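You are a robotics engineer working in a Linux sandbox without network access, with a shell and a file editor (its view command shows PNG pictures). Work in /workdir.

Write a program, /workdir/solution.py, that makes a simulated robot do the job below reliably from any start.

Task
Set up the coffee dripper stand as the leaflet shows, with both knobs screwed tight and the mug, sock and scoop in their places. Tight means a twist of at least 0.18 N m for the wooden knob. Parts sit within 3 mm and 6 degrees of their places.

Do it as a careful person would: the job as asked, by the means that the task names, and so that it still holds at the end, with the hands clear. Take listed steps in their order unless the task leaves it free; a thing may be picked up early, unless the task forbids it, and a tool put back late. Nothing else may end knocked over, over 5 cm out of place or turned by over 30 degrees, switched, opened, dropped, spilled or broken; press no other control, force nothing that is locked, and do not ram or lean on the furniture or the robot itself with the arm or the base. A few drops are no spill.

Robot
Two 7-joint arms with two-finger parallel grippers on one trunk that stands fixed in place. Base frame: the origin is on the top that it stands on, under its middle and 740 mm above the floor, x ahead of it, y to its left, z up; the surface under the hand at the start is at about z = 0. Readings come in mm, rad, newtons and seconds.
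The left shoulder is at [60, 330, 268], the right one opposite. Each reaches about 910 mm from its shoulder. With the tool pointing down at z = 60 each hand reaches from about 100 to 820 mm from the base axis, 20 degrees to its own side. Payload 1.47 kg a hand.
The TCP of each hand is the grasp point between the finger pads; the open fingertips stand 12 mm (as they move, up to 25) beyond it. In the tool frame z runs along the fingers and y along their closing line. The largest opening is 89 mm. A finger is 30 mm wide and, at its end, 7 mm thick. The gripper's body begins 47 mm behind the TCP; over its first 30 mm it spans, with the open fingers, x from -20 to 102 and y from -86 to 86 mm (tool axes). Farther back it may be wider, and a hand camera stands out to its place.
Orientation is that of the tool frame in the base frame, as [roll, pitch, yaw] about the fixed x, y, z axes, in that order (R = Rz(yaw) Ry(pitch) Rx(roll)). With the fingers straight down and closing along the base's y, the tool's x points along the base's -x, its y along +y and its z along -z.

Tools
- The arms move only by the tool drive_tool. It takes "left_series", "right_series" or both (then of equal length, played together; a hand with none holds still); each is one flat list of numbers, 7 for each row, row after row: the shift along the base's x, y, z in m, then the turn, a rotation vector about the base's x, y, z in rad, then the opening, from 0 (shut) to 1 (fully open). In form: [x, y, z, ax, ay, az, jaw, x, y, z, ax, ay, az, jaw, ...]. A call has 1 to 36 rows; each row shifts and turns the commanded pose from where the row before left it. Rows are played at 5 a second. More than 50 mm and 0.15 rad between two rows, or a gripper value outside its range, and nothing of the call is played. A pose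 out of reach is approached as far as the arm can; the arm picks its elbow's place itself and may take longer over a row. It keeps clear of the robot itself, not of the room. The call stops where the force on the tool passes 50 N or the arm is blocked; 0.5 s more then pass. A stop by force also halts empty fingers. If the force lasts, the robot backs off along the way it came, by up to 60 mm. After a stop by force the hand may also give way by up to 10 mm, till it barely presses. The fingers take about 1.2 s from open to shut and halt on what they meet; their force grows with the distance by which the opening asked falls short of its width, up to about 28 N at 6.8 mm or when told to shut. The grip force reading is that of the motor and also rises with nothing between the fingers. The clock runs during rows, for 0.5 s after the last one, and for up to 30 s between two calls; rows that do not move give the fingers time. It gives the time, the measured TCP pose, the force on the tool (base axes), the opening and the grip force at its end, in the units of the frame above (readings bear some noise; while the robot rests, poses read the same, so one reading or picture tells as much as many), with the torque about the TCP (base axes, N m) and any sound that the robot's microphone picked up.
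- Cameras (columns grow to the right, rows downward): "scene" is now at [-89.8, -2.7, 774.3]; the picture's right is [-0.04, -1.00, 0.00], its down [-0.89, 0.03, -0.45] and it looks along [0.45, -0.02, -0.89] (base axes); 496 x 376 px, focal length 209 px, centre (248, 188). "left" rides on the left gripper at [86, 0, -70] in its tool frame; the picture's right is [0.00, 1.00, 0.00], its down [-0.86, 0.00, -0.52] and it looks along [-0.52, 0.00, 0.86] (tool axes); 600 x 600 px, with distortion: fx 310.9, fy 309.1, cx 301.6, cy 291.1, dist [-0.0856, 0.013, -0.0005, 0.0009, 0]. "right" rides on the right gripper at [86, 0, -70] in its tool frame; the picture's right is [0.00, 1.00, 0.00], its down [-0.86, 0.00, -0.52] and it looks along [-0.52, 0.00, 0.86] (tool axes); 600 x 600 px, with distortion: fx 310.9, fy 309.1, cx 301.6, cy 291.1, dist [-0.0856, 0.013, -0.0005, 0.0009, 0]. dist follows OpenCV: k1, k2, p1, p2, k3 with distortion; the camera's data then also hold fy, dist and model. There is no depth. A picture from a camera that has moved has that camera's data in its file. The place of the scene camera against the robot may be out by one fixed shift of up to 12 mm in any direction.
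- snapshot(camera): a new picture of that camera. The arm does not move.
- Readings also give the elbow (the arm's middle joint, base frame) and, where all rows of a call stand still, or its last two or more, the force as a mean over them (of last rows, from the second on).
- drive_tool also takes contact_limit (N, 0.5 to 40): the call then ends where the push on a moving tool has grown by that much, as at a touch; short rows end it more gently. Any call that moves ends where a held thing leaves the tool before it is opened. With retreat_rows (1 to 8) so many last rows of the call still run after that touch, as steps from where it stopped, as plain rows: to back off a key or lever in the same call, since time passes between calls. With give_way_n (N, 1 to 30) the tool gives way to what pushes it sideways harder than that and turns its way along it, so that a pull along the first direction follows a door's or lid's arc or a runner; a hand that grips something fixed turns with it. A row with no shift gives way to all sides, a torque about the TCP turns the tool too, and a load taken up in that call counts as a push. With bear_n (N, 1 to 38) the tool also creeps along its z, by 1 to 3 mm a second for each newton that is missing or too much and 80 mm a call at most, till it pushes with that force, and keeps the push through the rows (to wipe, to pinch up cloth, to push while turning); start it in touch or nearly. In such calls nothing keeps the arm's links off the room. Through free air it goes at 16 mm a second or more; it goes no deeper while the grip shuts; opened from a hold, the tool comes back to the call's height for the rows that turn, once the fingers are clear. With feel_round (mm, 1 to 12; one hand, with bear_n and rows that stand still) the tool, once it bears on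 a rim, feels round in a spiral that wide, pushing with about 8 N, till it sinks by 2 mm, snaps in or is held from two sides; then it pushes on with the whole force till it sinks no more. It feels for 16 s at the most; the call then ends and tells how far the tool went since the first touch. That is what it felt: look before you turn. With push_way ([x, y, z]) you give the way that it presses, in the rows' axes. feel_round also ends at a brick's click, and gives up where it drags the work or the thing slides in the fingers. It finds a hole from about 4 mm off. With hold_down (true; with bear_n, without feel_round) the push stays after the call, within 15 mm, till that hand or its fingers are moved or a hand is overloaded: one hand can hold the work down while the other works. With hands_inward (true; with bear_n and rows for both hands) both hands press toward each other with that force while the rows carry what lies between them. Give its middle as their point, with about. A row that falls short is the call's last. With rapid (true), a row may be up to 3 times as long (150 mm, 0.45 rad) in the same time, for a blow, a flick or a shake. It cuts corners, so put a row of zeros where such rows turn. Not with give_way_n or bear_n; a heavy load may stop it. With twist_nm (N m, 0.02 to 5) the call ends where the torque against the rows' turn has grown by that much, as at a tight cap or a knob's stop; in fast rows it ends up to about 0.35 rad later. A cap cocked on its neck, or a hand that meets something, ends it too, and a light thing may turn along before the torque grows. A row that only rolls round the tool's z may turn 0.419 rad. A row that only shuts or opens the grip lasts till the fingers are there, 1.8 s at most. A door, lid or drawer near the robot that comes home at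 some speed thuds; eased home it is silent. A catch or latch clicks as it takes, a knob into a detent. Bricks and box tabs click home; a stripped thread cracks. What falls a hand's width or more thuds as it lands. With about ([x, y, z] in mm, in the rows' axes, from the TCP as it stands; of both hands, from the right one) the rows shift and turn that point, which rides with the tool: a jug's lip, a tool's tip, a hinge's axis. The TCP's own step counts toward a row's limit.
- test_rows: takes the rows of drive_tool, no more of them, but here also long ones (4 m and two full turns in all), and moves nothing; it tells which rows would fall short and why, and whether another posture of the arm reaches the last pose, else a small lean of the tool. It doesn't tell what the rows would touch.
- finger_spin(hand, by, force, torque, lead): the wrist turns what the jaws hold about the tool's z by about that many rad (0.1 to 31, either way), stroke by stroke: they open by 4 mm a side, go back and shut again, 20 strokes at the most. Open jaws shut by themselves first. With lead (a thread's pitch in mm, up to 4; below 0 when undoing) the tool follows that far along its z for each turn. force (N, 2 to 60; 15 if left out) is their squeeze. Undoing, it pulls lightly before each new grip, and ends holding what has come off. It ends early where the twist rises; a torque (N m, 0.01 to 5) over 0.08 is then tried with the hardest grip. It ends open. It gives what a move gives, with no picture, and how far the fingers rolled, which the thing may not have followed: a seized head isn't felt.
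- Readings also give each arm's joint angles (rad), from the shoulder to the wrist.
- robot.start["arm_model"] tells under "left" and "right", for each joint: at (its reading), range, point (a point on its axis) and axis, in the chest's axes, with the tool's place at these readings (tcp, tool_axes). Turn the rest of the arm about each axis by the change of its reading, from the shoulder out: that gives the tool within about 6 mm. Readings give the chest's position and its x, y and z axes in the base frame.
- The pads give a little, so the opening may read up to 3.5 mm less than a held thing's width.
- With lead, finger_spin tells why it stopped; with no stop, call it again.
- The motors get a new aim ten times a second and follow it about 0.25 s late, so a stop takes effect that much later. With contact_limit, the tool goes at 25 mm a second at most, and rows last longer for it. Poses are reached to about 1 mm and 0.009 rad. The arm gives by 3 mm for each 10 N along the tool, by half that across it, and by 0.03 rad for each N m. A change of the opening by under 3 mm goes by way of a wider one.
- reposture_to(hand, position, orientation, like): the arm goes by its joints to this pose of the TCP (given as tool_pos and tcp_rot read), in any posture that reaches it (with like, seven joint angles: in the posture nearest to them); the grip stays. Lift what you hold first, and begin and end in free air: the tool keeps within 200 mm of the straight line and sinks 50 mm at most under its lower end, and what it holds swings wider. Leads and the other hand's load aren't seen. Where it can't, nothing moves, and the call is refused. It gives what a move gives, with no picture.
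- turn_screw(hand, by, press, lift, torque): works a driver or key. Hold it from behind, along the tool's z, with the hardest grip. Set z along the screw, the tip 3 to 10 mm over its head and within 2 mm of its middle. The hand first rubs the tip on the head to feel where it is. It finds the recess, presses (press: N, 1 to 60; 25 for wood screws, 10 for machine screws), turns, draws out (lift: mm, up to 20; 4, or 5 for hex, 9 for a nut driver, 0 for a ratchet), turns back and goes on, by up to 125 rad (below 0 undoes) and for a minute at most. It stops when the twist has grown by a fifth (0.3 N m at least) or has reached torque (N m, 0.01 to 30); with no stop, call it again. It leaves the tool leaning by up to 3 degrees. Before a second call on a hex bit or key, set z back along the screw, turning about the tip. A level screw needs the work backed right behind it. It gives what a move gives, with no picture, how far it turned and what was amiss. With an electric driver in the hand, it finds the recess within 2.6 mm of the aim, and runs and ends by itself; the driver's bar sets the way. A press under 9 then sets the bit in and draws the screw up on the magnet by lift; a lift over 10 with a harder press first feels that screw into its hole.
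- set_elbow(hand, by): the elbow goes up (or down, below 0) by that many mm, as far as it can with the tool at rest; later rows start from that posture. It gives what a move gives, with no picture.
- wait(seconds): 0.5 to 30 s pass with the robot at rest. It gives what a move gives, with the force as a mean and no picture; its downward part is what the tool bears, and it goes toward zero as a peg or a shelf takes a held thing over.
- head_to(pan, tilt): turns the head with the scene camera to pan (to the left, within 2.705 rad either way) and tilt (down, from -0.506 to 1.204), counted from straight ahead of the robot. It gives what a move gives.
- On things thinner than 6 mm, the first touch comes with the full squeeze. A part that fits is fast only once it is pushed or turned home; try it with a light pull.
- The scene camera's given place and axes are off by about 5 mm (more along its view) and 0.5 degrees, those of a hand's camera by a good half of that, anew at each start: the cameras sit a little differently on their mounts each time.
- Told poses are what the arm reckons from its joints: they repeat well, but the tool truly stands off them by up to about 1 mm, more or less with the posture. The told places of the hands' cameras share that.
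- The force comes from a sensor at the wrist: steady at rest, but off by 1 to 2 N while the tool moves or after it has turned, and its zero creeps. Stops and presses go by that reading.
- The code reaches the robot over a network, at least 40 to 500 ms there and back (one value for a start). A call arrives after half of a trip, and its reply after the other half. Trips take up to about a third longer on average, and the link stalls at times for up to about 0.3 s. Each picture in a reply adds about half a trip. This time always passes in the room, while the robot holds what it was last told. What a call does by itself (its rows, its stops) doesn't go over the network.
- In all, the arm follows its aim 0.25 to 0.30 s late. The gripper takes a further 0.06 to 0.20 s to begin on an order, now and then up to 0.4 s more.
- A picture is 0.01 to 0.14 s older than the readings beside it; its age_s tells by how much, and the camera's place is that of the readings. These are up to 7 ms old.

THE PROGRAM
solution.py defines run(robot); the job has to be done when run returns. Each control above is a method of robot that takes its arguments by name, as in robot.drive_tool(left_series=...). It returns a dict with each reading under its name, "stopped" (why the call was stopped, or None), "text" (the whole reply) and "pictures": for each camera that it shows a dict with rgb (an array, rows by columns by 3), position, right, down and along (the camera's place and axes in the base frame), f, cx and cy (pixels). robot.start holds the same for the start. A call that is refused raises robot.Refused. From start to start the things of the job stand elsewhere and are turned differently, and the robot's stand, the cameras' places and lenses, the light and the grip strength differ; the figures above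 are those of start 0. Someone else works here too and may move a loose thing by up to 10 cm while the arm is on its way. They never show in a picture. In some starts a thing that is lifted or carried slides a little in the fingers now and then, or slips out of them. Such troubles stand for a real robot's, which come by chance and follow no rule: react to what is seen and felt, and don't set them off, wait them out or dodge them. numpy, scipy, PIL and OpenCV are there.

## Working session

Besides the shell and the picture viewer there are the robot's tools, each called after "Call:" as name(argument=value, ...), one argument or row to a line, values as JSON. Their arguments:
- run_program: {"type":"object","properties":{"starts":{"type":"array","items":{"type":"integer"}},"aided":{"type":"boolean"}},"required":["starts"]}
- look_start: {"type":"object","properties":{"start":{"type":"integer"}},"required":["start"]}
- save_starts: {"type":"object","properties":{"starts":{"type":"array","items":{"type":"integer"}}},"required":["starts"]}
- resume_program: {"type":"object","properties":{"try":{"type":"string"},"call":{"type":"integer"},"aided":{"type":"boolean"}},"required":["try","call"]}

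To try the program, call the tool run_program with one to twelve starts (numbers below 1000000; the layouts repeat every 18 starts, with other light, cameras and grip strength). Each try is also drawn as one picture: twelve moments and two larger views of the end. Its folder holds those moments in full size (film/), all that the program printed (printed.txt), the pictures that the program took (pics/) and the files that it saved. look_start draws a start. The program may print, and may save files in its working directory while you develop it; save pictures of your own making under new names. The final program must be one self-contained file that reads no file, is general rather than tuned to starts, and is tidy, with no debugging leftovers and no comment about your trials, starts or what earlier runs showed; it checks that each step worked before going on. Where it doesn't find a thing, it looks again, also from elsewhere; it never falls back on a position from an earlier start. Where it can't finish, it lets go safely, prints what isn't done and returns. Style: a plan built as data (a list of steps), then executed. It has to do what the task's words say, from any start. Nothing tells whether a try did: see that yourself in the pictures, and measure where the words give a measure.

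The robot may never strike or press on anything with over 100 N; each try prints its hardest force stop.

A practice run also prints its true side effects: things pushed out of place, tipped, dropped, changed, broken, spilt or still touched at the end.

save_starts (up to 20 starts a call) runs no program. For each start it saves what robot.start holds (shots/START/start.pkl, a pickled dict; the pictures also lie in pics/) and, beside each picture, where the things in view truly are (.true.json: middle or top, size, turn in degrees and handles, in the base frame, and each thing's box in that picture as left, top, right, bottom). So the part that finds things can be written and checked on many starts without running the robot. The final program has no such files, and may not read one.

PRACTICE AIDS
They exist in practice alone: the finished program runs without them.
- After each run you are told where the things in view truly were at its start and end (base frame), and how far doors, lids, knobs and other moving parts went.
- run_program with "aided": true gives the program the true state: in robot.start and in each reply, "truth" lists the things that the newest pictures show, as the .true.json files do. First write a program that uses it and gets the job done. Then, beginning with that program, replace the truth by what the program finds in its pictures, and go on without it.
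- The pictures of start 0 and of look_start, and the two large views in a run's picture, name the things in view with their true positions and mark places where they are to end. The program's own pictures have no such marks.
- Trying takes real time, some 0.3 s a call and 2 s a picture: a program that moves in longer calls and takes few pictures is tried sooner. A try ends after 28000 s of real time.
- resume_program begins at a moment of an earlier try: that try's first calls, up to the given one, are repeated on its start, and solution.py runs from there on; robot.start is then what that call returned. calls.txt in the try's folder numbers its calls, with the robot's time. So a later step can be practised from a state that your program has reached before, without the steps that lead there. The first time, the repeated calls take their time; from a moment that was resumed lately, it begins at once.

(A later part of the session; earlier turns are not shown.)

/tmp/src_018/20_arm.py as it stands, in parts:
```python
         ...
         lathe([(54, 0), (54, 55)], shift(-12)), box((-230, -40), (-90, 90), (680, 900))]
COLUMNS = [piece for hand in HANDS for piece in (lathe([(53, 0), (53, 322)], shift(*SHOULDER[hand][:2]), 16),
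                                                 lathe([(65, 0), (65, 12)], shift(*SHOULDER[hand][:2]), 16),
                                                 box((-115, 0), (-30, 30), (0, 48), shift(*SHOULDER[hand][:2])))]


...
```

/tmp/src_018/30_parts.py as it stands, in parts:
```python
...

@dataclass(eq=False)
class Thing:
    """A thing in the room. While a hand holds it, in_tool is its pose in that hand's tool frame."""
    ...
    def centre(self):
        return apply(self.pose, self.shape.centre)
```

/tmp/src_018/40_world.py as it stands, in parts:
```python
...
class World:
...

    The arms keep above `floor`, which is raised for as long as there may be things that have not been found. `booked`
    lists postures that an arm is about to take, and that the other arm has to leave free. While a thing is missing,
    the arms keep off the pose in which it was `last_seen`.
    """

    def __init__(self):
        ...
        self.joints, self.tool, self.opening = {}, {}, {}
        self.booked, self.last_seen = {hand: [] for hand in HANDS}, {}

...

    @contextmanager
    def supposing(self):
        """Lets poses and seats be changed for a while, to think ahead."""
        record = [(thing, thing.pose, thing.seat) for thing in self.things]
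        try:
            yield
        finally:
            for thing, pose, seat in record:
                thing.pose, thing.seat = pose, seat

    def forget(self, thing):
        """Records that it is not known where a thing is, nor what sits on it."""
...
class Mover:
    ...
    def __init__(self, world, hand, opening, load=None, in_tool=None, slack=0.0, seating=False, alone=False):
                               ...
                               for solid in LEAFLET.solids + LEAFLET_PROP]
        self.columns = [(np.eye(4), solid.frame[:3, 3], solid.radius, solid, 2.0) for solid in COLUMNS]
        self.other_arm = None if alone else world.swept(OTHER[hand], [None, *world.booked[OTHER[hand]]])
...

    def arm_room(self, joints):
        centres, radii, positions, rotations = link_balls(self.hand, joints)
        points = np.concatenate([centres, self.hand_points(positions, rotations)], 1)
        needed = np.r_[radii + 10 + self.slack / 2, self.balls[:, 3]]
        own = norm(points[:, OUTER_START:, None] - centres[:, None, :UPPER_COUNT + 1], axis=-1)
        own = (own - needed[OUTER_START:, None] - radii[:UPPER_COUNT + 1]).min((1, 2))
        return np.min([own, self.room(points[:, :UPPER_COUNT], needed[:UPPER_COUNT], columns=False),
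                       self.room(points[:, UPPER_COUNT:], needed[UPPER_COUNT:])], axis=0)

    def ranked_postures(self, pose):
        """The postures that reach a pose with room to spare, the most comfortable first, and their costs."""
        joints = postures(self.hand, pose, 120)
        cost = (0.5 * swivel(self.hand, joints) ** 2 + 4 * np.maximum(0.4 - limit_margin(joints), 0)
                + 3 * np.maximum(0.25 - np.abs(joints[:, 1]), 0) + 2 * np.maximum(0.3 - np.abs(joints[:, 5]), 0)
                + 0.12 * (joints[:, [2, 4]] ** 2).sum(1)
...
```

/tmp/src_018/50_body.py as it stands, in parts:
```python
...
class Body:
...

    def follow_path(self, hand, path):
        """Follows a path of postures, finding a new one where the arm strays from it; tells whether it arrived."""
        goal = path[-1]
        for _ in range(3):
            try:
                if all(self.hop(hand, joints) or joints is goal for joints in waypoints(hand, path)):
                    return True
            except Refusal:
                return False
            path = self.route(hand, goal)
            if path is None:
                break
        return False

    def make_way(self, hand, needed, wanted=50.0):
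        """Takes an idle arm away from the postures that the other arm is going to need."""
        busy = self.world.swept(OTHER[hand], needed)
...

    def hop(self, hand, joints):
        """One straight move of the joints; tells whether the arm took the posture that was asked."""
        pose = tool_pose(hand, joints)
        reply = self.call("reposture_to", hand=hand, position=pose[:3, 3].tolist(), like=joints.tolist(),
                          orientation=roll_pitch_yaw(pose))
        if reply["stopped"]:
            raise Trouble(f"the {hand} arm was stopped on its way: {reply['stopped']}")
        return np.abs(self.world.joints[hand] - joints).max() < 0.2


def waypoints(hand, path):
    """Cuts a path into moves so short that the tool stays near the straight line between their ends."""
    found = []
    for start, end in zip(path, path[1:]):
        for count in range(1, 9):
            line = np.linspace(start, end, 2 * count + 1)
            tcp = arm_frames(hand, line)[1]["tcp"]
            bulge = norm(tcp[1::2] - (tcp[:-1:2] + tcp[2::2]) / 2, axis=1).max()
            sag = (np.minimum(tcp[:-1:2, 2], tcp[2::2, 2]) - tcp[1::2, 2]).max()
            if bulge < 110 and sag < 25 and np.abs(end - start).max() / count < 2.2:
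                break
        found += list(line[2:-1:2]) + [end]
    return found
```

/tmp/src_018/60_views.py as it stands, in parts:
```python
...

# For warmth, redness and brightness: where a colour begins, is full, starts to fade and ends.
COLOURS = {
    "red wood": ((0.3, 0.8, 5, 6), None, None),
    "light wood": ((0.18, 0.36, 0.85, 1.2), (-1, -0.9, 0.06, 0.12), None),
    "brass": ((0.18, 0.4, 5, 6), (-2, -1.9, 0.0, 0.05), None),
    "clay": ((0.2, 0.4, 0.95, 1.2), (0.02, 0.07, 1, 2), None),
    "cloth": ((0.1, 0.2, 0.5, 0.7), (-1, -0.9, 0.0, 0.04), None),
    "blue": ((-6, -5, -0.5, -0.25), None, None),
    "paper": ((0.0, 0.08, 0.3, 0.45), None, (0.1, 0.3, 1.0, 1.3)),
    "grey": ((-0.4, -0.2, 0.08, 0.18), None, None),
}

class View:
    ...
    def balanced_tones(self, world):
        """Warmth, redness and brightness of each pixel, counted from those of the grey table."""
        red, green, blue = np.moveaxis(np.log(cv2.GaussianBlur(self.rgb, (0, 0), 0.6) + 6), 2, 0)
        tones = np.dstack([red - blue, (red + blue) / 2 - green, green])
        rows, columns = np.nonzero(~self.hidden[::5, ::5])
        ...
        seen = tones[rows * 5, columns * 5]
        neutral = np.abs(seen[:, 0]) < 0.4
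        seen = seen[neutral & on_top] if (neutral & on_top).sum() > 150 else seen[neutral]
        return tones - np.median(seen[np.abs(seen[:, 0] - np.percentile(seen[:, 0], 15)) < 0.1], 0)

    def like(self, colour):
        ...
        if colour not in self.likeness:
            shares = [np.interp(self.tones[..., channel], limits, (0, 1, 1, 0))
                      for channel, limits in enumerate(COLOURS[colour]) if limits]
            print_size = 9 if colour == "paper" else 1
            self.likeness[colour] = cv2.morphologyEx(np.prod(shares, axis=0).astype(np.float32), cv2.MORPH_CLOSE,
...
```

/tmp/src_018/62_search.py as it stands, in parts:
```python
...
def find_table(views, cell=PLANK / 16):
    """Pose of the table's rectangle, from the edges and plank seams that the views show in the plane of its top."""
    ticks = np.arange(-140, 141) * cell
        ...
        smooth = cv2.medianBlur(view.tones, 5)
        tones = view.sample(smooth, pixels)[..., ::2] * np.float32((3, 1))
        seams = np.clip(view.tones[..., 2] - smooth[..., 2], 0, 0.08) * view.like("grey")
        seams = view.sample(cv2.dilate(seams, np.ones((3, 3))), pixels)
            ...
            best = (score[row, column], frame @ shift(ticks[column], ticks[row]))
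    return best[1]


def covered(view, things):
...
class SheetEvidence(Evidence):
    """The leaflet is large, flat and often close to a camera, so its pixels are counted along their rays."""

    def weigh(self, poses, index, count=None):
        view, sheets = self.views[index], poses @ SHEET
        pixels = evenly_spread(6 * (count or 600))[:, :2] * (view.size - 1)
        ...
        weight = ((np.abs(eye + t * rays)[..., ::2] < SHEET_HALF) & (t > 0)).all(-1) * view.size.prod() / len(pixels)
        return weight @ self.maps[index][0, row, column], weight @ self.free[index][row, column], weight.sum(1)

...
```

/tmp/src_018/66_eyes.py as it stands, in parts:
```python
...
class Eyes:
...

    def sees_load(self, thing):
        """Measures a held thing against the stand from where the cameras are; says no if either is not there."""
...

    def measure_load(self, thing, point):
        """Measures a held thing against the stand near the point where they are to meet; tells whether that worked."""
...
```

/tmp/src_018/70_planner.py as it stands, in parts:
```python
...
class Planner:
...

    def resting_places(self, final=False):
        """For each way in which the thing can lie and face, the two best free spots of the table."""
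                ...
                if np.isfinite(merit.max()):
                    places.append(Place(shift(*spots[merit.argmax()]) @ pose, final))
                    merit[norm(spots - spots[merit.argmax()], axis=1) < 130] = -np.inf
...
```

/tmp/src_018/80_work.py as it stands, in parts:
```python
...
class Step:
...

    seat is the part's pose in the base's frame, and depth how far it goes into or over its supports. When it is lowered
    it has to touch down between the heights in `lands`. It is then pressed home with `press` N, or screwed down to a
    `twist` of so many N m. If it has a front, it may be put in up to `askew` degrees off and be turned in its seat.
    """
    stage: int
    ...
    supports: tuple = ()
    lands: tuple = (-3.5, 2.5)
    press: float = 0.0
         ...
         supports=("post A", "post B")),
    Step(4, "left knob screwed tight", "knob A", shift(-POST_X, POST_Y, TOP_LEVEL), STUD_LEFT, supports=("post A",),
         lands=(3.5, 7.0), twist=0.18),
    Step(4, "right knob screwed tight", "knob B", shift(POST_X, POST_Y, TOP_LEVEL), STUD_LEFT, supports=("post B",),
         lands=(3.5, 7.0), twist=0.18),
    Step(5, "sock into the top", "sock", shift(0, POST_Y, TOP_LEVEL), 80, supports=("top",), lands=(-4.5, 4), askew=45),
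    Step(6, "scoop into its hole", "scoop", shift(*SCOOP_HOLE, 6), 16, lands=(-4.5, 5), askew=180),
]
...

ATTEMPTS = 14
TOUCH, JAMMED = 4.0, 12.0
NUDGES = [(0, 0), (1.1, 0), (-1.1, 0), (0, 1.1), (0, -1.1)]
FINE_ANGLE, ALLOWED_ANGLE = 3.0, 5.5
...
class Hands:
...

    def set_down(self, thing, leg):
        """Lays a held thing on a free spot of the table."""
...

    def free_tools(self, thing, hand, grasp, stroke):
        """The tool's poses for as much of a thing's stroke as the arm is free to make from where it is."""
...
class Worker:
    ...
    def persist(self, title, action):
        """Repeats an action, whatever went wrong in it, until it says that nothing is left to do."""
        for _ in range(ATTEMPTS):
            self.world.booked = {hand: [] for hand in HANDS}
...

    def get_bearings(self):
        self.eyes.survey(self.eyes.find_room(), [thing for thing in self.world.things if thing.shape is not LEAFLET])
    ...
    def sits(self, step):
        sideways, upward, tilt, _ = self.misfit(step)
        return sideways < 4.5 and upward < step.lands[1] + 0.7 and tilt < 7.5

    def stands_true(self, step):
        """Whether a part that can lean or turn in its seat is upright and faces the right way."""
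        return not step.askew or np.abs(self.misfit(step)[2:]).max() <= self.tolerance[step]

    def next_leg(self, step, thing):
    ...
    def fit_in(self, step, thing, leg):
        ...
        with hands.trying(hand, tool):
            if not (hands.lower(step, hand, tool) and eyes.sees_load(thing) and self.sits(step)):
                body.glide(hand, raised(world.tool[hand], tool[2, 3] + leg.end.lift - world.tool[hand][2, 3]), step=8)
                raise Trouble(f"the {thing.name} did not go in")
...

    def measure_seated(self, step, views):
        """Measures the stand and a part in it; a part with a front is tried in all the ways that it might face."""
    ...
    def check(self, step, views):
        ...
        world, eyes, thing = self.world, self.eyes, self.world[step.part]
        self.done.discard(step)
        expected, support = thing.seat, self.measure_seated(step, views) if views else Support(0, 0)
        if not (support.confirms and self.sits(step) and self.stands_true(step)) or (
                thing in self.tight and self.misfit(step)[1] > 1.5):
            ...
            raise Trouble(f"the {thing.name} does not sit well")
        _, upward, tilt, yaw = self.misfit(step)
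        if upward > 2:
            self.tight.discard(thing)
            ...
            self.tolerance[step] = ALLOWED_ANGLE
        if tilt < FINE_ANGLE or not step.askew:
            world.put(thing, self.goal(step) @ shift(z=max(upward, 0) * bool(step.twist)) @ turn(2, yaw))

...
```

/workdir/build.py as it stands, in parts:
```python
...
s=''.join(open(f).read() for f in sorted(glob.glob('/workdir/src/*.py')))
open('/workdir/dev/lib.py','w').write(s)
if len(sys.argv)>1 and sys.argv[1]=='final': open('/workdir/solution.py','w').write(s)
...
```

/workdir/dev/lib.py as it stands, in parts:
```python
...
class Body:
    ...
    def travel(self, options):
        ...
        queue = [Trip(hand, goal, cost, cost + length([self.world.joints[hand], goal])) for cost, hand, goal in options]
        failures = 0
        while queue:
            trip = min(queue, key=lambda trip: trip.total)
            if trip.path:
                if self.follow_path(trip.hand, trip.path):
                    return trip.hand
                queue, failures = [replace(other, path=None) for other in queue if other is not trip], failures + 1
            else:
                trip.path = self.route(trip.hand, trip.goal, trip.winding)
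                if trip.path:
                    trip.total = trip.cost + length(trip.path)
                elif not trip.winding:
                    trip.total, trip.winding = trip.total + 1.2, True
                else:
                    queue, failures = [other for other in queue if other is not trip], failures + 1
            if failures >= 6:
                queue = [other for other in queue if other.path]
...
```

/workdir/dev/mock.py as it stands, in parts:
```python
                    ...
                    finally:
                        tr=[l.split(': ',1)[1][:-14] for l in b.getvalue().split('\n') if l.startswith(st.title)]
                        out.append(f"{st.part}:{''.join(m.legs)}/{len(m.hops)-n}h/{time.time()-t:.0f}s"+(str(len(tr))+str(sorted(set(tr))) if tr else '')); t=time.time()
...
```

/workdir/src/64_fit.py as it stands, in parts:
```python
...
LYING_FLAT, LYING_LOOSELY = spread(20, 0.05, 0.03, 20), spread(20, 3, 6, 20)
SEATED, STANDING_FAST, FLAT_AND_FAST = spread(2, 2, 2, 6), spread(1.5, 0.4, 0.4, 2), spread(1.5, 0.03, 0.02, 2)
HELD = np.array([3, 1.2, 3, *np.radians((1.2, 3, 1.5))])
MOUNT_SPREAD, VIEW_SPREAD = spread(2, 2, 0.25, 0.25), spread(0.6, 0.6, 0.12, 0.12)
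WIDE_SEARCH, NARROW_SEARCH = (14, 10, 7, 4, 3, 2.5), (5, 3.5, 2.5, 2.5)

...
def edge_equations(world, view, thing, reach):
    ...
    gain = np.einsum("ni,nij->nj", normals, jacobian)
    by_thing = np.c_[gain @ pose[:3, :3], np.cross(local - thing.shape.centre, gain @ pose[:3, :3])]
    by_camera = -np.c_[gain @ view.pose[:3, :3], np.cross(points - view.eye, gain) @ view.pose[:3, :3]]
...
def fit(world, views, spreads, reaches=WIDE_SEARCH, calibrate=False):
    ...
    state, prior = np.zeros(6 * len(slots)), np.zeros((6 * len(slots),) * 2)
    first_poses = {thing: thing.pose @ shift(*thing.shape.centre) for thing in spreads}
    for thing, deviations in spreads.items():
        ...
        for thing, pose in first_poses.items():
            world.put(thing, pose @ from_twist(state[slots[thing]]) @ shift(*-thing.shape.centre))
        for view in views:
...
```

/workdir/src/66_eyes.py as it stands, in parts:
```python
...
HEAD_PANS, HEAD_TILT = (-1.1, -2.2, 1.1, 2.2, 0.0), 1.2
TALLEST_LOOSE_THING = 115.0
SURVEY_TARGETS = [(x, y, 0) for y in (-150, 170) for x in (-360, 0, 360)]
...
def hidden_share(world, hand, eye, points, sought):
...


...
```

```bash
cd /workdir; grep -h VERDICT runs/018_*/trace.txt | cut -c1-260; for f in runs/018_*/trace.txt; do grep -A1 "lower" $f | grep -B1 "stand knob" | grep -v '^--' | cut -c1-190 | paste - - | awk '{$1="";$2="";print}' ; done | cut -c1-220
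```

```text
 684 1550 VERDICT mug [-1  0  0] t0 y-0; post A [0 0 0] t0; post B [0 0 0] t0; top [ 0 -1  0] t0; knob A [0 0 0] t0; knob B [0 0 0] t0; sock [ 0 -1  0] t0 y0; scoop [-1 11 46] t16 y-151
 771 1769 VERDICT mug [ 0 -1  0] t0 y-0; post A [ 0 -1  0] t0; post B [0 0 0] t0; top [0 0 0] t0; knob A [ 0 -1  0] t0; knob B [0 0 0] t0; sock [0 0 0] t0 y1; scoop [2 0 0] t0 y3
 643 1362 VERDICT mug [1 1 0] t0 y2; post A [ 0 -1  0] t0; post B [1 0 0] t0; top [-1  0  0] t0; knob A [ 0 -1  0] t0; knob B [1 0 0] t0; sock [-1 -1  0] t0 y1; scoop [3 0 0] t0 y-1
 713 1472 VERDICT mug [ 2 -1  0] t0 y3; post A [0 0 0] t0; post B [0 1 0] t0; top [-1  0  0] t0; knob A [0 0 0] t0; knob B [0 1 0] t0; sock [-2  1  0] t0 y0; scoop [0 1 0] t0 y1
 547 1093 VERDICT mug [0 1 0] t0 y0; post A [-1  0  0] t0; post B [1 0 0] t0; top [0 0 0] t0; knob A [-1  0  0] t0; knob B [1 0 0] t0; sock [-270 -371 -174] t72 y86; scoop [337  62 -52] t86 y153
 551 1094 VERDICT mug [ 0 -1  0] t0 y0; post A [0 0 0] t0; post B [ 0 -1  0] t0; top [0 0 0] t0; knob A [1 0 0] t0; knob B [ 0 -1  0] t0; sock [-1  0  0] t0 y1; scoop [-1  0  0] t0 y1
 618 1276 VERDICT mug [1 0 0] t0 y2; post A [0 0 0] t0; post B [-1  0  0] t0; top [-1  0  0] t0; knob A [0 0 0] t0; knob B [-1  0  0] t0; sock [-1  0  0] t0 y1; scoop [-1  0  0] t0 y1
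 554 1245 VERDICT mug [0 1 0] t0 y2; post A [0 0 0] t0; post B [-1  1  0] t0; top [-1  0  0] t0; knob A [0 0 0] t0; knob B [-1  1  0] t0; sock [0 1 0] t0 y0; scoop [-1  2  0] t0 y0
 524 1140 VERDICT mug [0 0 0] t0 y-0; post A [-1  0  0] t0; post B [-1 -1  0] t0; top [-1 -1  0] t0; knob A [-1  0  0] t0; knob B [-1 -2  0] t0; sock [-2 -1  0] t0 y0; scoop [-2 -1  0] t0 y2
 444  841 VERDICT mug [0 1 0] t0 y-0; post A [  5 -39   7] t22; post B [ 1 -4  0] t3; top [  7 -42   3] t12; knob A [ 132  318 -220] t0; knob B [ 260  365 -220] t0; sock [-288 -211 -129] t0 y159; scoop [449 239 -54] t86 y157
 634 1537 VERDICT mug [ 1 -1  0] t0 y-0; post A [0 0 0] t0; post B [0 0 0] t0; top [ 1 -1  0] t0; knob A [0 0 0] t0; knob B [0 0 0] t0; sock [ 1 -1  0] t0 y1; scoop [2 1 0] t0 y0
 848 1523 VERDICT mug [1 0 0] t0 y1; post A [0 0 0] t0; post B [0 0 0] t0; top [0 0 0] t0; knob A [0 0 0] t0; knob B [0 0 0] t0; sock [0 1 0] t0 y0; scoop [0 1 0] t0 y1
  lower True [0.1 0.3 6.2] 301 595 on stand knob A 2 0.63/89 [ 1.2 5. 1.8 -0.1] belief [189.2 180.9 238.7] -144/2 true [190.0, 181.0, 239.0] 142/0
  lower True [ 0.3 -0.1 6.2] 430 924 on stand knob B 2 0.90/94 [ 1.5 6.2 0.6 119.9] belief [ 81.6 102.3 240.3] -24/1 true [80.0, 100.0, 239.0] -60/0
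  lower True [-0.1 0.5 5.9] 354 749 on stand knob A 2 0.94/95 [ 0.7 5.9 0.2 -0. ] belief [224.9 261. 239.6] -72/0 true [224.0, 262.0, 240.0] -107/0
  lower True [-0.1 0.5 6.8] 452 987 on stand knob B 2 0.94/95 [2.4 6.9 1. 0.3] belief [265.8 132.6 240.3] -72/1 true [265.0, 132.0, 240.0] 161/0
  lower True [ 0.8 -0.3 6.3] 292 562 on stand knob B 2 0.83/93 [0.7 6. 0.5 0. ] belief [317.9 53.7 239.6] -74/0 true [317.0, 54.0, 239.0] 176/0
  lower True [1.5 0.2 5.4] 397 811 on stand knob A 2 0.62/101 [0.5 5.5 0.6 0.1] belief [281.5 185.7 239.1] -74/1 true [282.0, 186.0, 240.0] -39/0
  lower True [0.4 0.3 5.6] 219 422 on stand knob A 2 0.75/106 [ 0.5 5. 0.9 -0.4] belief [377.6 47.1 238.7] 42/1 true [378.0, 48.0, 240.0] -79/0
  lower True [ 0.6 -0.2 6.3] 314 624 on stand knob B 2 0.63/94 [0.7 6.6 0.5 0.4] belief [477.9 139.8 240.3] 43/0 true [480.0, 139.0, 240.0] -18/1
  lower True [1.4 0.2 6.7] 217 396 on stand knob A 2 0.45/115 [ 1.5 6.7 0.5 -0.3] belief [393. 204.4 240.2] -127/0 true [391.0, 205.0, 240.0] 152/0
  lower True [ 0.2 -0.2 5.2] 326 618 on stand knob B 2 0.59/74 [ 2.8 7. 0.7 -0.2] belief [312.8 93. 240.6] -127/1 true [310.0, 94.0, 240.0] 115/0
  lower True [-0.2 -0.3 4.6] 235 441 on stand knob A 2 0.61/108 [1. 4.9 0.9 0.2] belief [128.5 106.2 238.9] 70/1 true [129.0, 105.0, 240.0] 169/0
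  lower True [0.3 0.4 6.5] 342 650 on stand knob B 2 0.92/102 [ 0.3 7. 0.4 -29.9] belief [176.4 232.8 240.3] 39/0 true [175.0, 235.0, 240.0] 120/0
  lower True [-0.2 0.1 5. ] 313 572 on stand knob A 2 0.52/118 [ 0.7 4.8 1.2 -0.2] belief [279.4 50.8 238.6] 41/1 true [279.0, 52.0, 239.0] 38/0
  lower True [ 0.6 -0.3 4.8] 414 791 on stand knob B 2 0.68/88 [ 1.3 6.4 0.2 -0.2] belief [381.6 142.8 240. ] 42/0 true [383.0, 141.0, 239.0] 27/0
  lower True [-0.3 0.6 5.7] 249 570 on stand knob A 2 0.96/74 [ 1.7 6.4 0. -30.1] belief [151. 158.6 240.4] -5/0 true [150.0, 156.0, 239.0] -169/0
  lower True [-0.3 0.4 6.5] 359 796 on stand knob B 2 0.90/42 [ 0.1 6.5 0.3 -90. ] belief [275.7 214. 240.1] -68/0 true [275.0, 215.0, 239.0] -99/0
  lower True [ 0.6 -0.2 5.4] 229 444 on stand knob A 2 0.64/74 [1.9 6.3 0.7 0. ] belief [293.1 -10.9 240. ] 117/1 true [295.0, -11.0, 240.0] 37/0
  lower True [ 0.2 -0.5 5.1] 331 671 on stand knob B 2 0.62/76 [ 1.5 7.3 0.7 -0.1] belief [230.1 108.3 240.9] 117/1 true [232.0, 109.0, 240.0] 171/0
  lower True [ 0.5 -0.1 6. ] 329 597 on stand knob A 2 0.28/76 [ 0.4 6. 0.1 -0.1] belief [441.5 78.6 239.5] -160/0 true [441.0, 79.0, 240.0] -107/0
  lower True [0.2 0.1 4.8] 293 600 on stand knob A 2 0.75/93 [0.4 5. 1.4 0.2] belief [319.3 8.3 238.4] -14/2 true [319.0, 8.0, 240.0] 92/0
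  lower True [-0.1 -0.3 5.4] 382 821 on stand knob B 2 0.85/26 [ 0.5 5.2 0.3 -60.2] belief [452.4 -23.5 238.8] -74/0 true [451.0, -24.0, 240.0] -114/0
  lower True [ 0.4 -0.4 5.3] 368 629 on stand knob A 2 0.65/78 [0.5 5.9 0.8 0.2] belief [421.3 -26.5 239.5] 57/1 true [422.0, -27.0, 239.0] 37/0
  lower True [-0.1 0. 6.1] 466 821 on stand knob B 2 0.79/101 [ 0.6 6.1 0.3 30.3] belief [495.1 86.2 239.7] 87/0 true [496.0, 87.0, 239.0] 138/0
```

```bash
cd /workdir; for f in runs/018_*/trace.txt; do echo $f $(grep "on stand scoop" $f | tail -1 | cut -c22-); done; for f in runs/018_*/trace.txt; do echo $f $(grep "on stand sock" $f | tail -1 | cut -c22-); done; python3 - <<'E'
import sys; sys.path.insert(0,'dev')
from data import *
import collections
for name in ('coffee scoop','dripper post','cotton coffee sock','enamel mug'):
  c=collections.Counter()
  for f in glob.glob('/workdir/runs/018_*/log.pkl'):
    for l in pickle.load(open(f,'rb')):
        for t in l['truth'] or []:
            if t['name']==name: c[t['tilt']]+=1
  print(name,sorted(c.items())[:14])
print(t)
E
```

```text
runs/018_start126/trace.txt scoop 3 0.50/187 [ 6.2 46.4 3.4 -152.2] belief [ 47.9 142.8 108.4] 64/3 true [50.0, 152.0, 108.0] 65/16
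runs/018_start127/trace.txt scoop 3 0.99/112 [ 0.8 -0.8 0.2 3.4] belief [217. 117.9 60.4] -70/0 true [217.0, 118.0, 62.0] -71/0
runs/018_start128/trace.txt scoop 3 0.90/105 [ 1. -0.9 0.3 0.3] belief [271.2 41.7 60.6] -74/0 true [272.0, 42.0, 62.0] -76/0
runs/018_start129/trace.txt scoop 3 0.94/140 [ 1.9 -0.4 0.7 0.1] belief [511.7 104.5 61.5] 42/1 true [511.0, 104.0, 62.0] 43/0
runs/018_start130/trace.txt
runs/018_start131/trace.txt scoop 3 0.85/114 [ 2.5 -0.4 1.1 3.1] belief [220.2 220.4 61.1] 73/1 true [221.0, 219.0, 62.0] 71/0
runs/018_start132/trace.txt scoop 3 0.90/129 [ 1.9 -0.7 1.2 -1.1] belief [415.6 105.7 61. ] 41/1 true [415.0, 105.0, 62.0] 43/0
runs/018_start133/trace.txt scoop 3 0.92/150 [ 1.2 -0.9 0.5 -2.1] belief [295.5 173.4 61. ] 21/0 true [296.0, 172.0, 62.0] 23/0
runs/018_start134/trace.txt scoop 3 0.97/111 [2.3 0.2 1. 2.5] belief [272.1 139.6 61.7] 121/1 true [272.0, 136.0, 62.0] 120/0
runs/018_start135/trace.txt
runs/018_start136/trace.txt scoop 3 0.93/98 [ 2. -1.3 0.6 -0.6] belief [440.9 -70.6 60.4] -15/0 true [439.0, -71.0, 62.0] -15/0
runs/018_start137/trace.txt scoop 3 0.85/110 [ 1.8 -0.2 0.6 1.8] belief [538.2 61.6 61.3] 59/1 true [537.0, 61.0, 62.0] 58/0
runs/018_start126/trace.txt sock 2 0.95/401 [ 0.4 -0.3 0.5 0.5] belief [117.1 164.1 189.4] -144/1 true [118.0, 163.0, 189.0] -144/0
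runs/018_start127/trace.txt sock 3 0.87/268 [ 0.8 -1. 1. 0.5] belief [217. 188.5 188.5] -73/1 true [216.0, 188.0, 189.0] -73/0
runs/018_start128/trace.txt sock 3 0.91/278 [ 0.2 -0.8 0.5 0.3] belief [270. 113.1 188.4] -74/0 true [270.0, 112.0, 189.0] -74/0
runs/018_start129/trace.txt sock 3 0.93/271 [ 1.7 -0.8 0.5 -0. ] belief [445.6 73.2 188.6] 42/1 true [445.0, 73.0, 189.0] 42/0
runs/018_start130/trace.txt
runs/018_start131/trace.txt sock 3 0.91/279 [ 0.3 -0.8 0.5 0.7] belief [177.7 162.7 188.7] 71/1 true [179.0, 162.0, 189.0] 71/0
runs/018_start132/trace.txt sock 3 0.92/259 [ 0.9 -0.8 0.8 0.5] belief [351. 74. 188.7] 43/1 true [351.0, 74.0, 189.0] 43/0
runs/018_start133/trace.txt sock 3 0.88/286 [ 1.7 -0.1 0.6 -0.4] belief [225.9 164.2 189.6] 23/1 true [226.0, 163.0, 189.0] 23/0
runs/018_start134/trace.txt sock 3 0.87/270 [ 1. -0.6 1.2 0.4] belief [286.6 68.6 189. ] 119/1 true [286.0, 66.0, 189.0] 118/0
runs/018_start135/trace.txt
runs/018_start136/trace.txt sock 3 0.94/267 [ 0.2 -0.7 0.4 0.7] belief [379.9 -35.7 188.5] -14/0 true [378.0, -36.0, 189.0] -14/0
runs/018_start137/trace.txt sock 3 0.87/268 [ 1.6 -0.5 0.7 -0.1] belief [483.8 15.2 188.9] 57/1 true [483.0, 15.0, 189.0] 57/0
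coffee scoop [(0, 136), (1, 32), (2, 10), (3, 6), (5, 3), (6, 1), (7, 6), (8, 3), (10, 3), (16, 6), (86, 1327)]
dripper post [(0, 2004), (1, 54), (2, 6), (3, 21), (8, 3), (22, 21), (90, 1059)]
cotton coffee sock [(0, 903), (1, 26), (4, 3), (6, 3), (10, 90), (72, 555)]
enamel mug [(0, 1565), (1, 15), (2, 3)]
{'name': 'clay beaker', 'centre': [64.0, -106.0, 46.0], 'size': [69.0, 69.0, 92.0], 'yaw': 45.0, 'tilt': 0, 'foot_top_z': [0.0, 92.0]}
```

```bash
cd /workdir; cat > /tmp/e1.py <<'E'
import sys; sys.path.insert(0,'/workdir/dev')
from ed import *
# ---- 1 table and leaflet
sub('60_views.py','''"paper": ((0.0, 0.08, 0.3, 0.45), None, (0.1, 0.3, 1.0, 1.3)),''','''"paper": ((-0.12, -0.03, 0.35, 0.5), None, None, (0.2, 0.4, 1.6, 2.0)),''')
cut('60_views.py','# For warmth, redness and brightness','COLOURS = {','# For warmth, redness, brightness and pallor: where a colour begins, is full, starts to fade and ends.\n')
sub('60_views.py','"""Warmth, redness and brightness of each pixel, counted from those of the grey table."""','"""Warmth, redness, brightness and pallor of each pixel, counted from those of the grey table."""')
sub('60_views.py','tones = np.dstack([red - blue, (red + blue) / 2 - green, green])','tones = np.dstack([red - blue, (red + blue) / 2 - green, green, green + 2 * (red - blue)])')
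sub('60_views.py','''    "red wood": ((0.3, 0.8, 5, 6), None, None),
    "light wood": ((0.18, 0.36, 0.85, 1.2), (-1, -0.9, 0.06, 0.12), None),
    "brass": ((0.18, 0.4, 5, 6), (-2, -1.9, 0.0, 0.05), None),
    "clay": ((0.2, 0.4, 0.95, 1.2), (0.02, 0.07, 1, 2), None),
    "cloth": ((0.1, 0.2, 0.5, 0.7), (-1, -0.9, 0.0, 0.04), None),
    "blue": ((-6, -5, -0.5, -0.25), None, None),
    "paper": ((-0.12, -0.03, 0.35, 0.5), None, None, (0.2, 0.4, 1.6, 2.0)),
    "grey": ((-0.4, -0.2, 0.08, 0.18), None, None),
''','''    "red wood": {WARMTH: (0.3, 0.8, 5, 6)},
    "light wood": {WARMTH: (0.18, 0.36, 0.85, 1.2), REDNESS: (-1, -0.9, 0.06, 0.12)},
    "brass": {WARMTH: (0.18, 0.4, 5, 6), REDNESS: (-2, -1.9, 0.0, 0.05)},
    "clay": {WARMTH: (0.2, 0.4, 0.95, 1.2), REDNESS: (0.02, 0.07, 1, 2)},
    "cloth": {WARMTH: (0.1, 0.2, 0.5, 0.7), REDNESS: (-1, -0.9, 0.0, 0.04)},
    "blue": {WARMTH: (-6, -5, -0.5, -0.25)},
    "paper": {WARMTH: (-0.12, -0.03, 0.35, 0.5), PALLOR: (0.2, 0.4, 1.6, 2.0)},
    "grey": {WARMTH: (-0.4, -0.2, 0.08, 0.18)},
''')
sub('60_views.py','# For warmth, redness, brightness and pallor: where a colour begins, is full, starts to fade and ends.\n','WARMTH, REDNESS, BRIGHTNESS, PALLOR = range(4)\n\n# For each tone that tells a colour: where the colour begins, is full, starts to fade and ends.\n')
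sub('60_views.py','''            shares = [np.interp(self.tones[..., channel], limits, (0, 1, 1, 0))
                      for channel, limits in enumerate(COLOURS[colour]) if limits]
''','''            shares = [np.interp(self.tones[..., tone], limits, (0, 1, 1, 0)) for tone, limits in COLOURS[colour].items()]
''')
sub('60_views.py','''        neutral = np.abs(seen[:, 0]) < 0.4''','''        neutral = np.abs(seen[:, WARMTH]) < 0.4''')
sub('60_views.py','''np.median(seen[np.abs(seen[:, 0] - np.percentile(seen[:, 0], 15)) < 0.1], 0)''','''np.median(seen[np.abs(seen[:, WARMTH] - np.percentile(seen[:, WARMTH], 15)) < 0.1], 0)''')
sub('62_search.py','''view.sample(smooth, pixels)[..., ::2] * np.float32((3, 1))''','''view.sample(smooth, pixels)[..., [WARMTH, BRIGHTNESS]] * np.float32((3, 1))''')
sub('62_search.py','''np.clip(view.tones[..., 2] - smooth[..., 2], 0, 0.08)''','''np.clip((view.tones - smooth)[..., BRIGHTNESS], 0, 0.08)''')
sub('62_search.py','''"""Pose of the table's rectangle, from the edges and plank seams that the views show in the plane of its top."""''','''"""Pose of the table's top, from the edges and plank seams that the views show; the robot has the wall behind it."""''')
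sub('62_search.py','''    return best[1]

''','''    return best[1] @ turn(2, 180 * (best[1][0, 1] > 0))

''')
sub('62_search.py','''    """The leaflet is large, flat and often close to a camera, so its pixels are counted along their rays."""''','''    """The leaflet is large, flat and often close to a camera, so its pixels are counted along their rays.

    It stands with its back to the wall; all pixels count against a pose in which it does not.
    """''')
sub('62_search.py','''        return weight @ self.maps[index][0, row, column], weight @ self.free[index][row, column], weight.sum(1)''','''        seen, backed = weight @ self.free[index][row, column], poses[:, :3, 1] @ self.world.table[:3, 1] > 0.75
        return np.where(backed, weight @ self.maps[index][0, row, column], -seen), seen, weight.sum(1)''')
cut('66_eyes.py','    def find_room(self):','    def search(self','''    def find_room(self):
        """Finds the table and the leaflet; gives the pictures that the hands took for that."""
        views = []
        for pan in HEAD_PANS:
            self.body.call("head_to", pan=pan, tilt=HEAD_TILT)
            views.append(self.picture("scene"))
        self.world.table = find_table(views)
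        for hand, tool in dict(self.world.tool).items():
            self.body.glide(hand, raised(tool, max(TALLEST_THING + 50 - tool[2, 3], 0)))
            views.append(self.picture(hand))
        with self.world.keeping_above(TALLEST_THING):
            self.find_leaflet(views)
        return views[len(HEAD_PANS):]

    def find_leaflet(self, views):
        """Looks along the wall until the leaflet has been seen well."""
        world, leaflet, guess = self.world, self.world["leaflet"], None
        for target in apply(world.table, ALONG_THE_WALL * 2):
            with suppress(Blocked):
                views.append(self.look(target + ring(150, 0, count=8), FROM_HIGH_ABOVE, earlier=views[-1:]))
            evidence = SheetEvidence(world, views, leaflet)
            score, guess = next(iter(evidence.best_poses(LEAFLET.starts)), (0, None))
            if score > 15000 and evidence.judge(guess)[0] > 0.35:
                break
        leaflet.pose = guess if score > 0 else None

''')
sub('66_eyes.py','''TALLEST_LOOSE_THING = 115.0
''','''TALLEST_THING, TALLEST_LOOSE_THING = 275.0, 115.0
ALONG_THE_WALL = [(x, 150, 130) for x in (300, 0, -300)]
''')
cut('66_eyes.py','''        world.floor = TALLEST_LOOSE_THING * (len(things) > 1)''','''    def calibrate''','''        with world.keeping_above(TALLEST_LOOSE_THING * (len(things) > 1)):
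            for count, target in enumerate([*targets, *targets]):
                with suppress(Blocked):
                    views.append(self.look(target + ring(150, 0, count=8), FROM_HIGH_ABOVE,
                                           earlier=views[-len(targets):][:1] if count >= len(targets) else ()))
                if count >= 2:
                    if all([self.search(thing, views, thing.shape.lies if fallen else thing.shape.starts, searched)
                            for thing in things if thing.pose is None]):
                        return
                    searched = len(views)

''')
sub('40_world.py','''    def forget(self, thing):''','''    @contextmanager
    def keeping_above(self, height):
        """Keeps the hands and forearms high for a while, since there may be things that have not been found."""
        self.floor = height
        try:
            yield
        finally:
            self.floor = 0.0

    def forget(self, thing):''')
sub('40_world.py','''    The arms keep above `floor`, which is raised for as long as there may be things that have not been found. `booked`
    lists postures that an arm is about to take, and that the other arm has to leave free. While a thing is missing,
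    the arms keep off the pose in which it was `last_seen`.
''','''    `booked` lists postures that an arm is about to take, and that the other arm has to leave free, and `barred` those
    in which it was stopped by something unseen. While a thing is missing, the arms keep off where it was `last_seen`.
''')
sub('40_world.py','''        self.booked, self.last_seen = {hand: [] for hand in HANDS}, {}''','''        self.booked, self.barred, self.last_seen = {hand: [] for hand in HANDS}, {hand: [] for hand in HANDS}, {}''')
# ---- 2 berths
sub('20_arm.py','''COLUMNS = [piece for hand in HANDS for piece in (lathe([(53, 0), (53, 322)], shift(*SHOULDER[hand][:2]), 16),
                                                 lathe([(65, 0), (65, 12)], shift(*SHOULDER[hand][:2]), 16),
                                                 box((-115, 0), (-30, 30), (0, 48), shift(*SHOULDER[hand][:2])))]
''','''FEET = [shift(*SHOULDER[hand][:2]) for hand in HANDS]
COLUMNS = [piece for foot in FEET for piece in (lathe([(53, 0), (53, 322)], foot, 16), lathe([(65, 0), (65, 12)], foot, 16),
                                                box((-115, 0), (-30, 30), (0, 48), foot))]
# The robot itself keeps this far from the columns that carry its arms.
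BERTHS = [piece for foot in FEET for piece in (lathe([(79, 0), (79, 335)], foot, 16), box((-145, 0), (-62, 62), (0, 85), foot))]
''')
sub('40_world.py','''self.columns = [(np.eye(4), solid.frame[:3, 3], solid.radius, solid, 2.0) for solid in COLUMNS]''','''self.columns = [(np.eye(4), solid.frame[:3, 3], solid.radius, solid, 2.0) for solid in BERTHS]''')
# ---- 3 postures
cut('40_world.py','''    def arm_room(self, joints):''','''    def ranked_postures''','''    def arm_room(self, joints):
        """Least clearance of the arm in each of some postures; those that the robot does not take as told have none."""
        centres, radii, positions, rotations = link_balls(self.hand, joints)
        points = np.concatenate([centres, self.hand_points(positions, rotations)], 1)
        needed = np.r_[radii + 10 + self.slack / 2, self.balls[:, 3]]
        own = norm(points[:, OUTER_START:, None] - centres[:, None, :UPPER_COUNT + 1], axis=-1)
        own = (own - needed[OUTER_START:, None] - radii[:UPPER_COUNT + 1]).min((1, 2))
        elbow_up = np.maximum(arm_frames(self.hand, joints)[1]["elbow"][:, 2] - positions[:, 2] - 40,
                              300 * (0.3 - np.abs(swivel(self.hand, joints))))
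        unbarred = [np.abs(joints - barred) @ JOINT_LEVER / 10 - 30 for barred in self.world.barred[self.hand]]
        return np.min([own, elbow_up, *unbarred, self.room(points[:, UPPER_COUNT:], needed[UPPER_COUNT:]),
                       self.room(points[:, :UPPER_COUNT], needed[:UPPER_COUNT], columns=False, floor=False)], axis=0)

''')
sub('40_world.py','''2 * np.maximum(0.3 - np.abs(joints[:, 5]), 0)''','''np.clip(0.6 - 2 * joints[:, 5], 0, 1.2)''')
cut('50_body.py','''    def follow_path(self, hand, path):''','''    def make_way''','''    def follow_path(self, hand, path):
        """Follows a path of postures, finding a new one where the arm strays from it; tells whether it arrived."""
        goal = path[-1]
        for _ in range(4):
            try:
                all(self.hop(hand, joints) for joints in waypoints(hand, path))
            except Refusal:
                break
            if max(gap(self.world.tool[hand], tool_pose(hand, goal))) < 10:
                return True
            path = self.route(hand, goal)
            if path is None:
                break
        return False

''')
cut('50_body.py','''    def hop(self, hand, joints):''','''def waypoints''','''    def hop(self, hand, joints):
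        """One straight move of the joints; tells whether the arm took the posture that was asked."""
        pose = tool_pose(hand, joints)
        try:
            stopped = self.call("reposture_to", hand=hand, position=pose[:3, 3].tolist(), like=joints.tolist(),
                                orientation=roll_pitch_yaw(pose))["stopped"]
        except Refusal:
            stopped = self.edge_toward(hand, joints)
        if stopped:
            now = self.world.joints[hand]
            self.world.barred[hand].append(now + (joints - now) * 100 / (np.abs(joints - now) @ JOINT_LEVER + 100))
            raise Trouble(f"the {hand} arm was stopped on its way")
        return np.abs(self.world.joints[hand] - joints).max() < 0.2

    def edge_toward(self, hand, joints):
        """Does by rows the first part of a move that the robot finds too tight as a whole; tells if it was stopped."""
        start = self.world.joints[hand]
        line = np.linspace(start, joints, int(np.abs(joints - start) @ JOINT_LEVER / 70) + 2)
        tools = [tool_pose(hand, posture) for posture in line[1:9]]
        way = follow(hand, start, tools)
        room = () if way is None else self.mover(hand).arm_room(way)
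        if way is None or room.min() < min(room[0], 0) - 1:
            raise Refusal(f"the {hand} arm cannot go the way that was planned")
        return self.glide(hand, *tools, step=10, contact_limit=JAMMED)


''')
sub('80_work.py','''TOUCH, JAMMED = 4.0, 12.0
''','')
sub('50_body.py','''@dataclass(eq=False)
class Trip:''','''TOUCH, JAMMED = 4.0, 12.0


@dataclass(eq=False)
class Trip:''')
# ---- 5 fits
sub('64_fit.py','''SEATED, STANDING_FAST, FLAT_AND_FAST = spread(2, 2, 2, 6), spread(1.5, 0.4, 0.4, 2), spread(1.5, 0.03, 0.02, 2)
''','''SEATED, STANDING_FAST, FLAT_AND_FAST = spread(2, 2, 2, 6), spread(1.5, 0.4, 0.4, 2), spread(1.5, 0.03, 0.02, 2)
PLAY_IN_SEAT = {MUG: spread(2, 0.1, 0.05, 6), SCOOP: spread(0.15, 2, 2, 6)}
HARDLY_TURNED = np.array([1, 1, 1, 0.02, 0.02, 0.02])
''')
sub('64_fit.py','''np.cross(local - thing.shape.centre, gain @ pose[:3, :3])]''','''np.cross(local - thing.pivot, gain @ pose[:3, :3])]''')
sub('64_fit.py','''first_poses = {thing: thing.pose @ shift(*thing.shape.centre) for thing in spreads}''','''first_poses = {thing: thing.pose @ shift(*thing.pivot) for thing in spreads}''')
sub('64_fit.py','''@ shift(*-thing.shape.centre))''','''@ shift(*-thing.pivot))''')
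sub('30_parts.py','''        return apply(self.pose, self.shape.centre)
''','''        return apply(self.pose, self.shape.centre)

    @property
    def pivot(self):
        """The point, in its own frame, about which it is apt to turn."""
        return self.shape.centre if self.seat is None else np.zeros(3)
''')
sub('66_eyes.py','''own = {thing: HELD if thing.holder else SEATED}''','''own = {thing: HELD if thing.holder else PLAY_IN_SEAT.get(thing.shape, SEATED)}''')
sub('66_eyes.py','''{thing: looseness(thing)}, [pose]).denies:''','''{thing: looseness(thing) * HARDLY_TURNED}, [pose]).denies:''')
sub('66_eyes.py','''"""Measures a thing anew with a hand's camera; says no if it has moved by more than so many mm or degrees."""''','''"""Measures a thing's place anew with a hand's camera; says no if it has moved by more than so many mm."""''')
sub('66_eyes.py','''        return max(gap(thing.pose, pose)) < tolerance''','''        return gap(thing.pose, pose)[0] < tolerance''')
# ---- 6 views of a load
cut('66_eyes.py','''    for thing in world.located():
        near = norm(np.cross(thing.centre - eye''','''def viewpoints''','''    for thing in world.located():
        near = norm(np.cross(thing.centre - eye, unit(rays)), axis=1).min() < thing.shape.radius
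        if near and thing not in sought:
            alike = all(thing.shape.colours[0] == other.shape.colours[0] for other in sought) and len(sought)
            hit = thing.shape.first_hit(apply(inverse(thing.pose), eye), rays @ thing.pose[:3, :3])
            hidden |= hit < (np.inf if alike else 0.99)
    return hidden.mean()


''')
sub('66_eyes.py','''"""The share of some points that the other arm, the trunk or things other than those sought hide from an eye."""''','''"""The share of some points that the robot or other things hide from an eye, or that lie against their own colour."""''')
sub('66_eyes.py','''            sameness = max([abs(sight @ unit(view.eye - target)) for view in earlier], default=0)
''','''            shared = [sight * unit(view.eye - target) for view in earlier]
            sameness = max([abs(x + y) + abs(z) for x, y, z in shared], default=0)
''')
cut('66_eyes.py','''    def look_round(self''','''    def find_room''','''    def look_round(self, points, stances, sought, count, earlier=()):
        """Adds to some earlier pictures as many of `count` more, from different sides, as the arms can take."""
        views = list(earlier)
        with suppress(Blocked):
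            for _ in range(count):
                views.append(self.look(points, stances, sought, views))
        return views

''')
sub('66_eyes.py','''        views = self.look_round(np.r_[point + ring(14, 2, count=6), nearest[:12:2]], FROM_THE_SIDE, [thing], 2)
        views.append(self.picture(hand))
''','''        points = np.r_[point + ring(14, 2, count=6), nearest[:12:2]]
        views = self.look_round(points, FROM_THE_SIDE, [thing], 2, [self.picture(hand)])
''')
E
python3 /tmp/e1.py && python3 build.py lib && cd dev && python3 -c "import lib"
```

```text
(no output)
```

```bash
cd /workdir; cat > /tmp/e2.py <<'E'
import sys; sys.path.insert(0,'/workdir/dev')
from ed import *
f='80_work.py'
sub(f,'''    seat is the part's pose in the base's frame, and depth how far it goes into or over its supports. When it is lowered
    it has to touch down between the heights in `lands`. It is then pressed home with `press` N, or screwed down to a
    `twist` of so many N m. If it has a front, it may be put in up to `askew` degrees off and be turned in its seat.
''','''    seat is the part's pose in the base's frame, and depth how far it goes into or over its supports. When it is lowered,
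    and pushed with `press` N if it sticks, it has to land less than `lands` mm above its seat. It is then screwed down
    to a `twist` of so many N m. If it has a front, it may be put in up to `askew` degrees off and be turned in its seat.
''')
sub(f,'''    lands: tuple = (-3.5, 2.5)''','''    lands: float = 2.5''')
sub(f,'''supports=("post A",),
         lands=(3.5, 7.0), twist''','''supports=("post A",),
         lands=7.2, twist''')
sub(f,'''supports=("post B",),
         lands=(3.5, 7.0), twist''','''supports=("post B",),
         lands=7.2, twist''')
sub(f,'lands=(-4.5, 4), askew=45','lands=4, askew=45')
sub(f,'lands=(-4.5, 5), askew=180','lands=5, askew=180')
sub(f,'upward < step.lands[1] + 0.7','upward < step.lands + 0.7')
sub(f,'''ATTEMPTS = 14
''','''ROUNDS, FAILURES = 40, 14
''')
sub(f,'''NUDGES = [(0, 0), (1.1, 0), (-1.1, 0), (0, 1.1), (0, -1.1)]''','''NUDGES = [(0, 0), (1.1, 0), (-1.1, 0), (0, 1.1), (0, -1.1), *itertools.product((1.2, -1.2), repeat=2)]
LIGHTLY = 1.5''')
cut(f,'    def set_down(self, thing, leg):','    def free_tools','''    def land(self, thing, grasp):
        """Lowers a held thing straight down until it touches, and lets go of it."""
        hand, height = thing.holder, apply(thing.pose, thing.shape.corners)[:, 2].min()
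        rest = raised(thing.pose, -height)
        self.body.glide(hand, raised(self.world.tool[hand], -height - 15), step=4, contact_limit=TOUCH)
        self.let_go(hand, grasp)
        return rest

    def set_down(self, thing, leg):
        """Lays a held thing on a free spot of the table."""
        with self.trying(leg.hand, leg.end.pose @ inverse(thing.in_tool)):
            self.bring_over(thing, leg)
        self.land(thing, leg.grasp)

    def put_away(self, thing):
        """Gets a thing out of the hand: onto a free spot, however it is held, or else straight down."""
        planner = self.planner(thing)
        for height in (0, 12, 25):
            leg = planner.first_leg([Place(raised(place.pose, height), final=True) for place in planner.resting_places()])
            with suppress(Trouble):
                if leg and thing.holder:
                    return self.set_down(thing, leg)
        if thing.holder:
            self.land(thing, planner.grasps[0])

    def lower(self, step, hand, tool):
        """Lowers a held part until it touches, trying a little to each side if it stands on a rim; says if it is in."""
        body = self.body

        def height():
            return self.world.tool[hand][2, 3] - tool[2, 3]

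        for nudge in NUDGES:
            start = shift(*nudge, step.depth + 4) @ tool
            body.glide(hand, start)
            body.settle(hand, start)
            if not body.glide(hand, raised(start, -step.depth - 9), step=LIGHTLY, contact_limit=TOUCH):
                return False
            if step.press and height() < step.depth - 0.5:
                body.play(hand, [np.zeros(6)] * 6, bear_n=step.press, push_way=[0, 0, -1])
            if height() < step.lands:
                return True
            if step.twist and body.glide(hand, start, step=1, contact_limit=TOUCH):
                body.glide(hand, raised(start, -step.depth), step=LIGHTLY, contact_limit=2 * TOUCH)
                return True
            body.glide(hand, start, step=8)
        return False

''')
sub(f,'''        rest = raised(thing.pose, -height)
        self.body.glide(hand, raised(self.world.tool[hand], -height - 15), step=4, contact_limit=TOUCH)
        self.let_go(hand, grasp)
        return rest
''','''        rest = raised(thing.pose, -height)
        self.body.glide(hand, raised(self.world.tool[hand], -height - 15), step=4, contact_limit=TOUCH)
        thing.holder, thing.pose = None, rest
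        self.let_go(hand, grasp)
''')
sub('70_planner.py','def resting_places(self, final=False):','def resting_places(self):')
sub('70_planner.py','@ pose, final))','@ pose))')
cut(f,'''        for _ in range(ATTEMPTS):''','''    def get_bearings''','''        failures = 0
        for _ in range(ROUNDS):
            self.world.booked = {hand: [] for hand in HANDS}
            try:
                if action():
                    return
            except Lost:
                raise
            except Trouble as trouble:
                print(f"{title}: {trouble}")
                failures += 1
            if failures == FAILURES:
                break
        raise Trouble(f"{title}: out of attempts")

''')
sub(f,'''        return not step.askew or np.abs(self.misfit(step)[2:]).max() <= self.tolerance[step]
''','''        _, _, tilt, yaw = self.misfit(step)
        return not step.askew or max(1.4 * tilt, abs(yaw)) <= self.tolerance[step]

    def settled(self, step):
        """The pose that a part has in its seat, given how far it is turned and, if it screws, how high it stands."""
        _, upward, _, yaw = self.misfit(step)
        return self.goal(step) @ shift(z=np.clip(upward, 0, step.lands) * bool(step.twist)) @ turn(2, yaw)
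''')
sub(f,'''            if not (hands.lower(step, hand, tool) and eyes.sees_load(thing) and self.sits(step)):
''','''            if not (hands.lower(step, hand, tool) and self.looks_in(step, thing)):
''')
sub(f,'''    def measure_seated(self, step, views):''','''    def looks_in(self, step, thing):
        """Whether the cameras, from where they are, leave a lowered part in its seat; a thread is trusted by its feel."""
        views = [self.eyes.picture(hand) for hand in HANDS]
        support = self.eyes.measure_on_stand(thing, views)
        if self.eyes.is_gone(self.world["base"], views):
            return False
        return self.sits(step) or not support.confirms if step.twist else self.sits(step) and not support.denies

    def measure_seated(self, step, views):''')
cut('66_eyes.py','    def sees_load(self, thing):','    def measure_load')
sub(f,'''        self.done.discard(step)
        expected, support = thing.seat,''','''        self.done.discard(step)
        world.put(thing, self.settled(step))
        expected, support = thing.seat,''')
sub(f,'''        _, upward, tilt, yaw = self.misfit(step)
        if upward > 2:''','''        _, upward, tilt, _ = self.misfit(step)
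        if upward > 2:''')
sub(f,'''        if tilt < FINE_ANGLE or not step.askew:
            world.put(thing, self.goal(step) @ shift(z=max(upward, 0) * bool(step.twist)) @ turn(2, yaw))''','''        if tilt < FINE_ANGLE / 1.4 or not step.askew:
            world.put(thing, self.settled(step))''')
sub('dev/mock.py','l.split(\': \',1)[1][:-14]','l.split(\': \',1)[1]')
E
python3 /tmp/e2.py && python3 build.py lib && cd dev && python3 -c "import lib" && grep -n "sees_load\|ATTEMPTS\|lands" /workdir/src/* /workdir/dev/r_full.py
```

```text
/workdir/src/80_work.py:10:    and pushed with `press` N if it sticks, it has to land less than `lands` mm above its seat. It is then screwed down
/workdir/src/80_work.py:19:    lands: float = 2.5
/workdir/src/80_work.py:36:         lands=7.2, twist=0.18),
/workdir/src/80_work.py:38:         lands=7.2, twist=0.18),
/workdir/src/80_work.py:39:    Step(5, "sock into the top", "sock", shift(0, POST_Y, TOP_LEVEL), 80, supports=("top",), lands=4, askew=45),
/workdir/src/80_work.py:40:    Step(6, "scoop into its hole", "scoop", shift(*SCOOP_HOLE, 6), 16, lands=5, askew=180),
/workdir/src/80_work.py:174:            if height() < step.lands:
/workdir/src/80_work.py:312:        return sideways < 4.5 and upward < step.lands + 0.7 and tilt < 7.5
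/workdir/src/80_work.py:322:        return self.goal(step) @ shift(z=np.clip(upward, 0, step.lands) * bool(step.twist)) @ turn(2, yaw)
```

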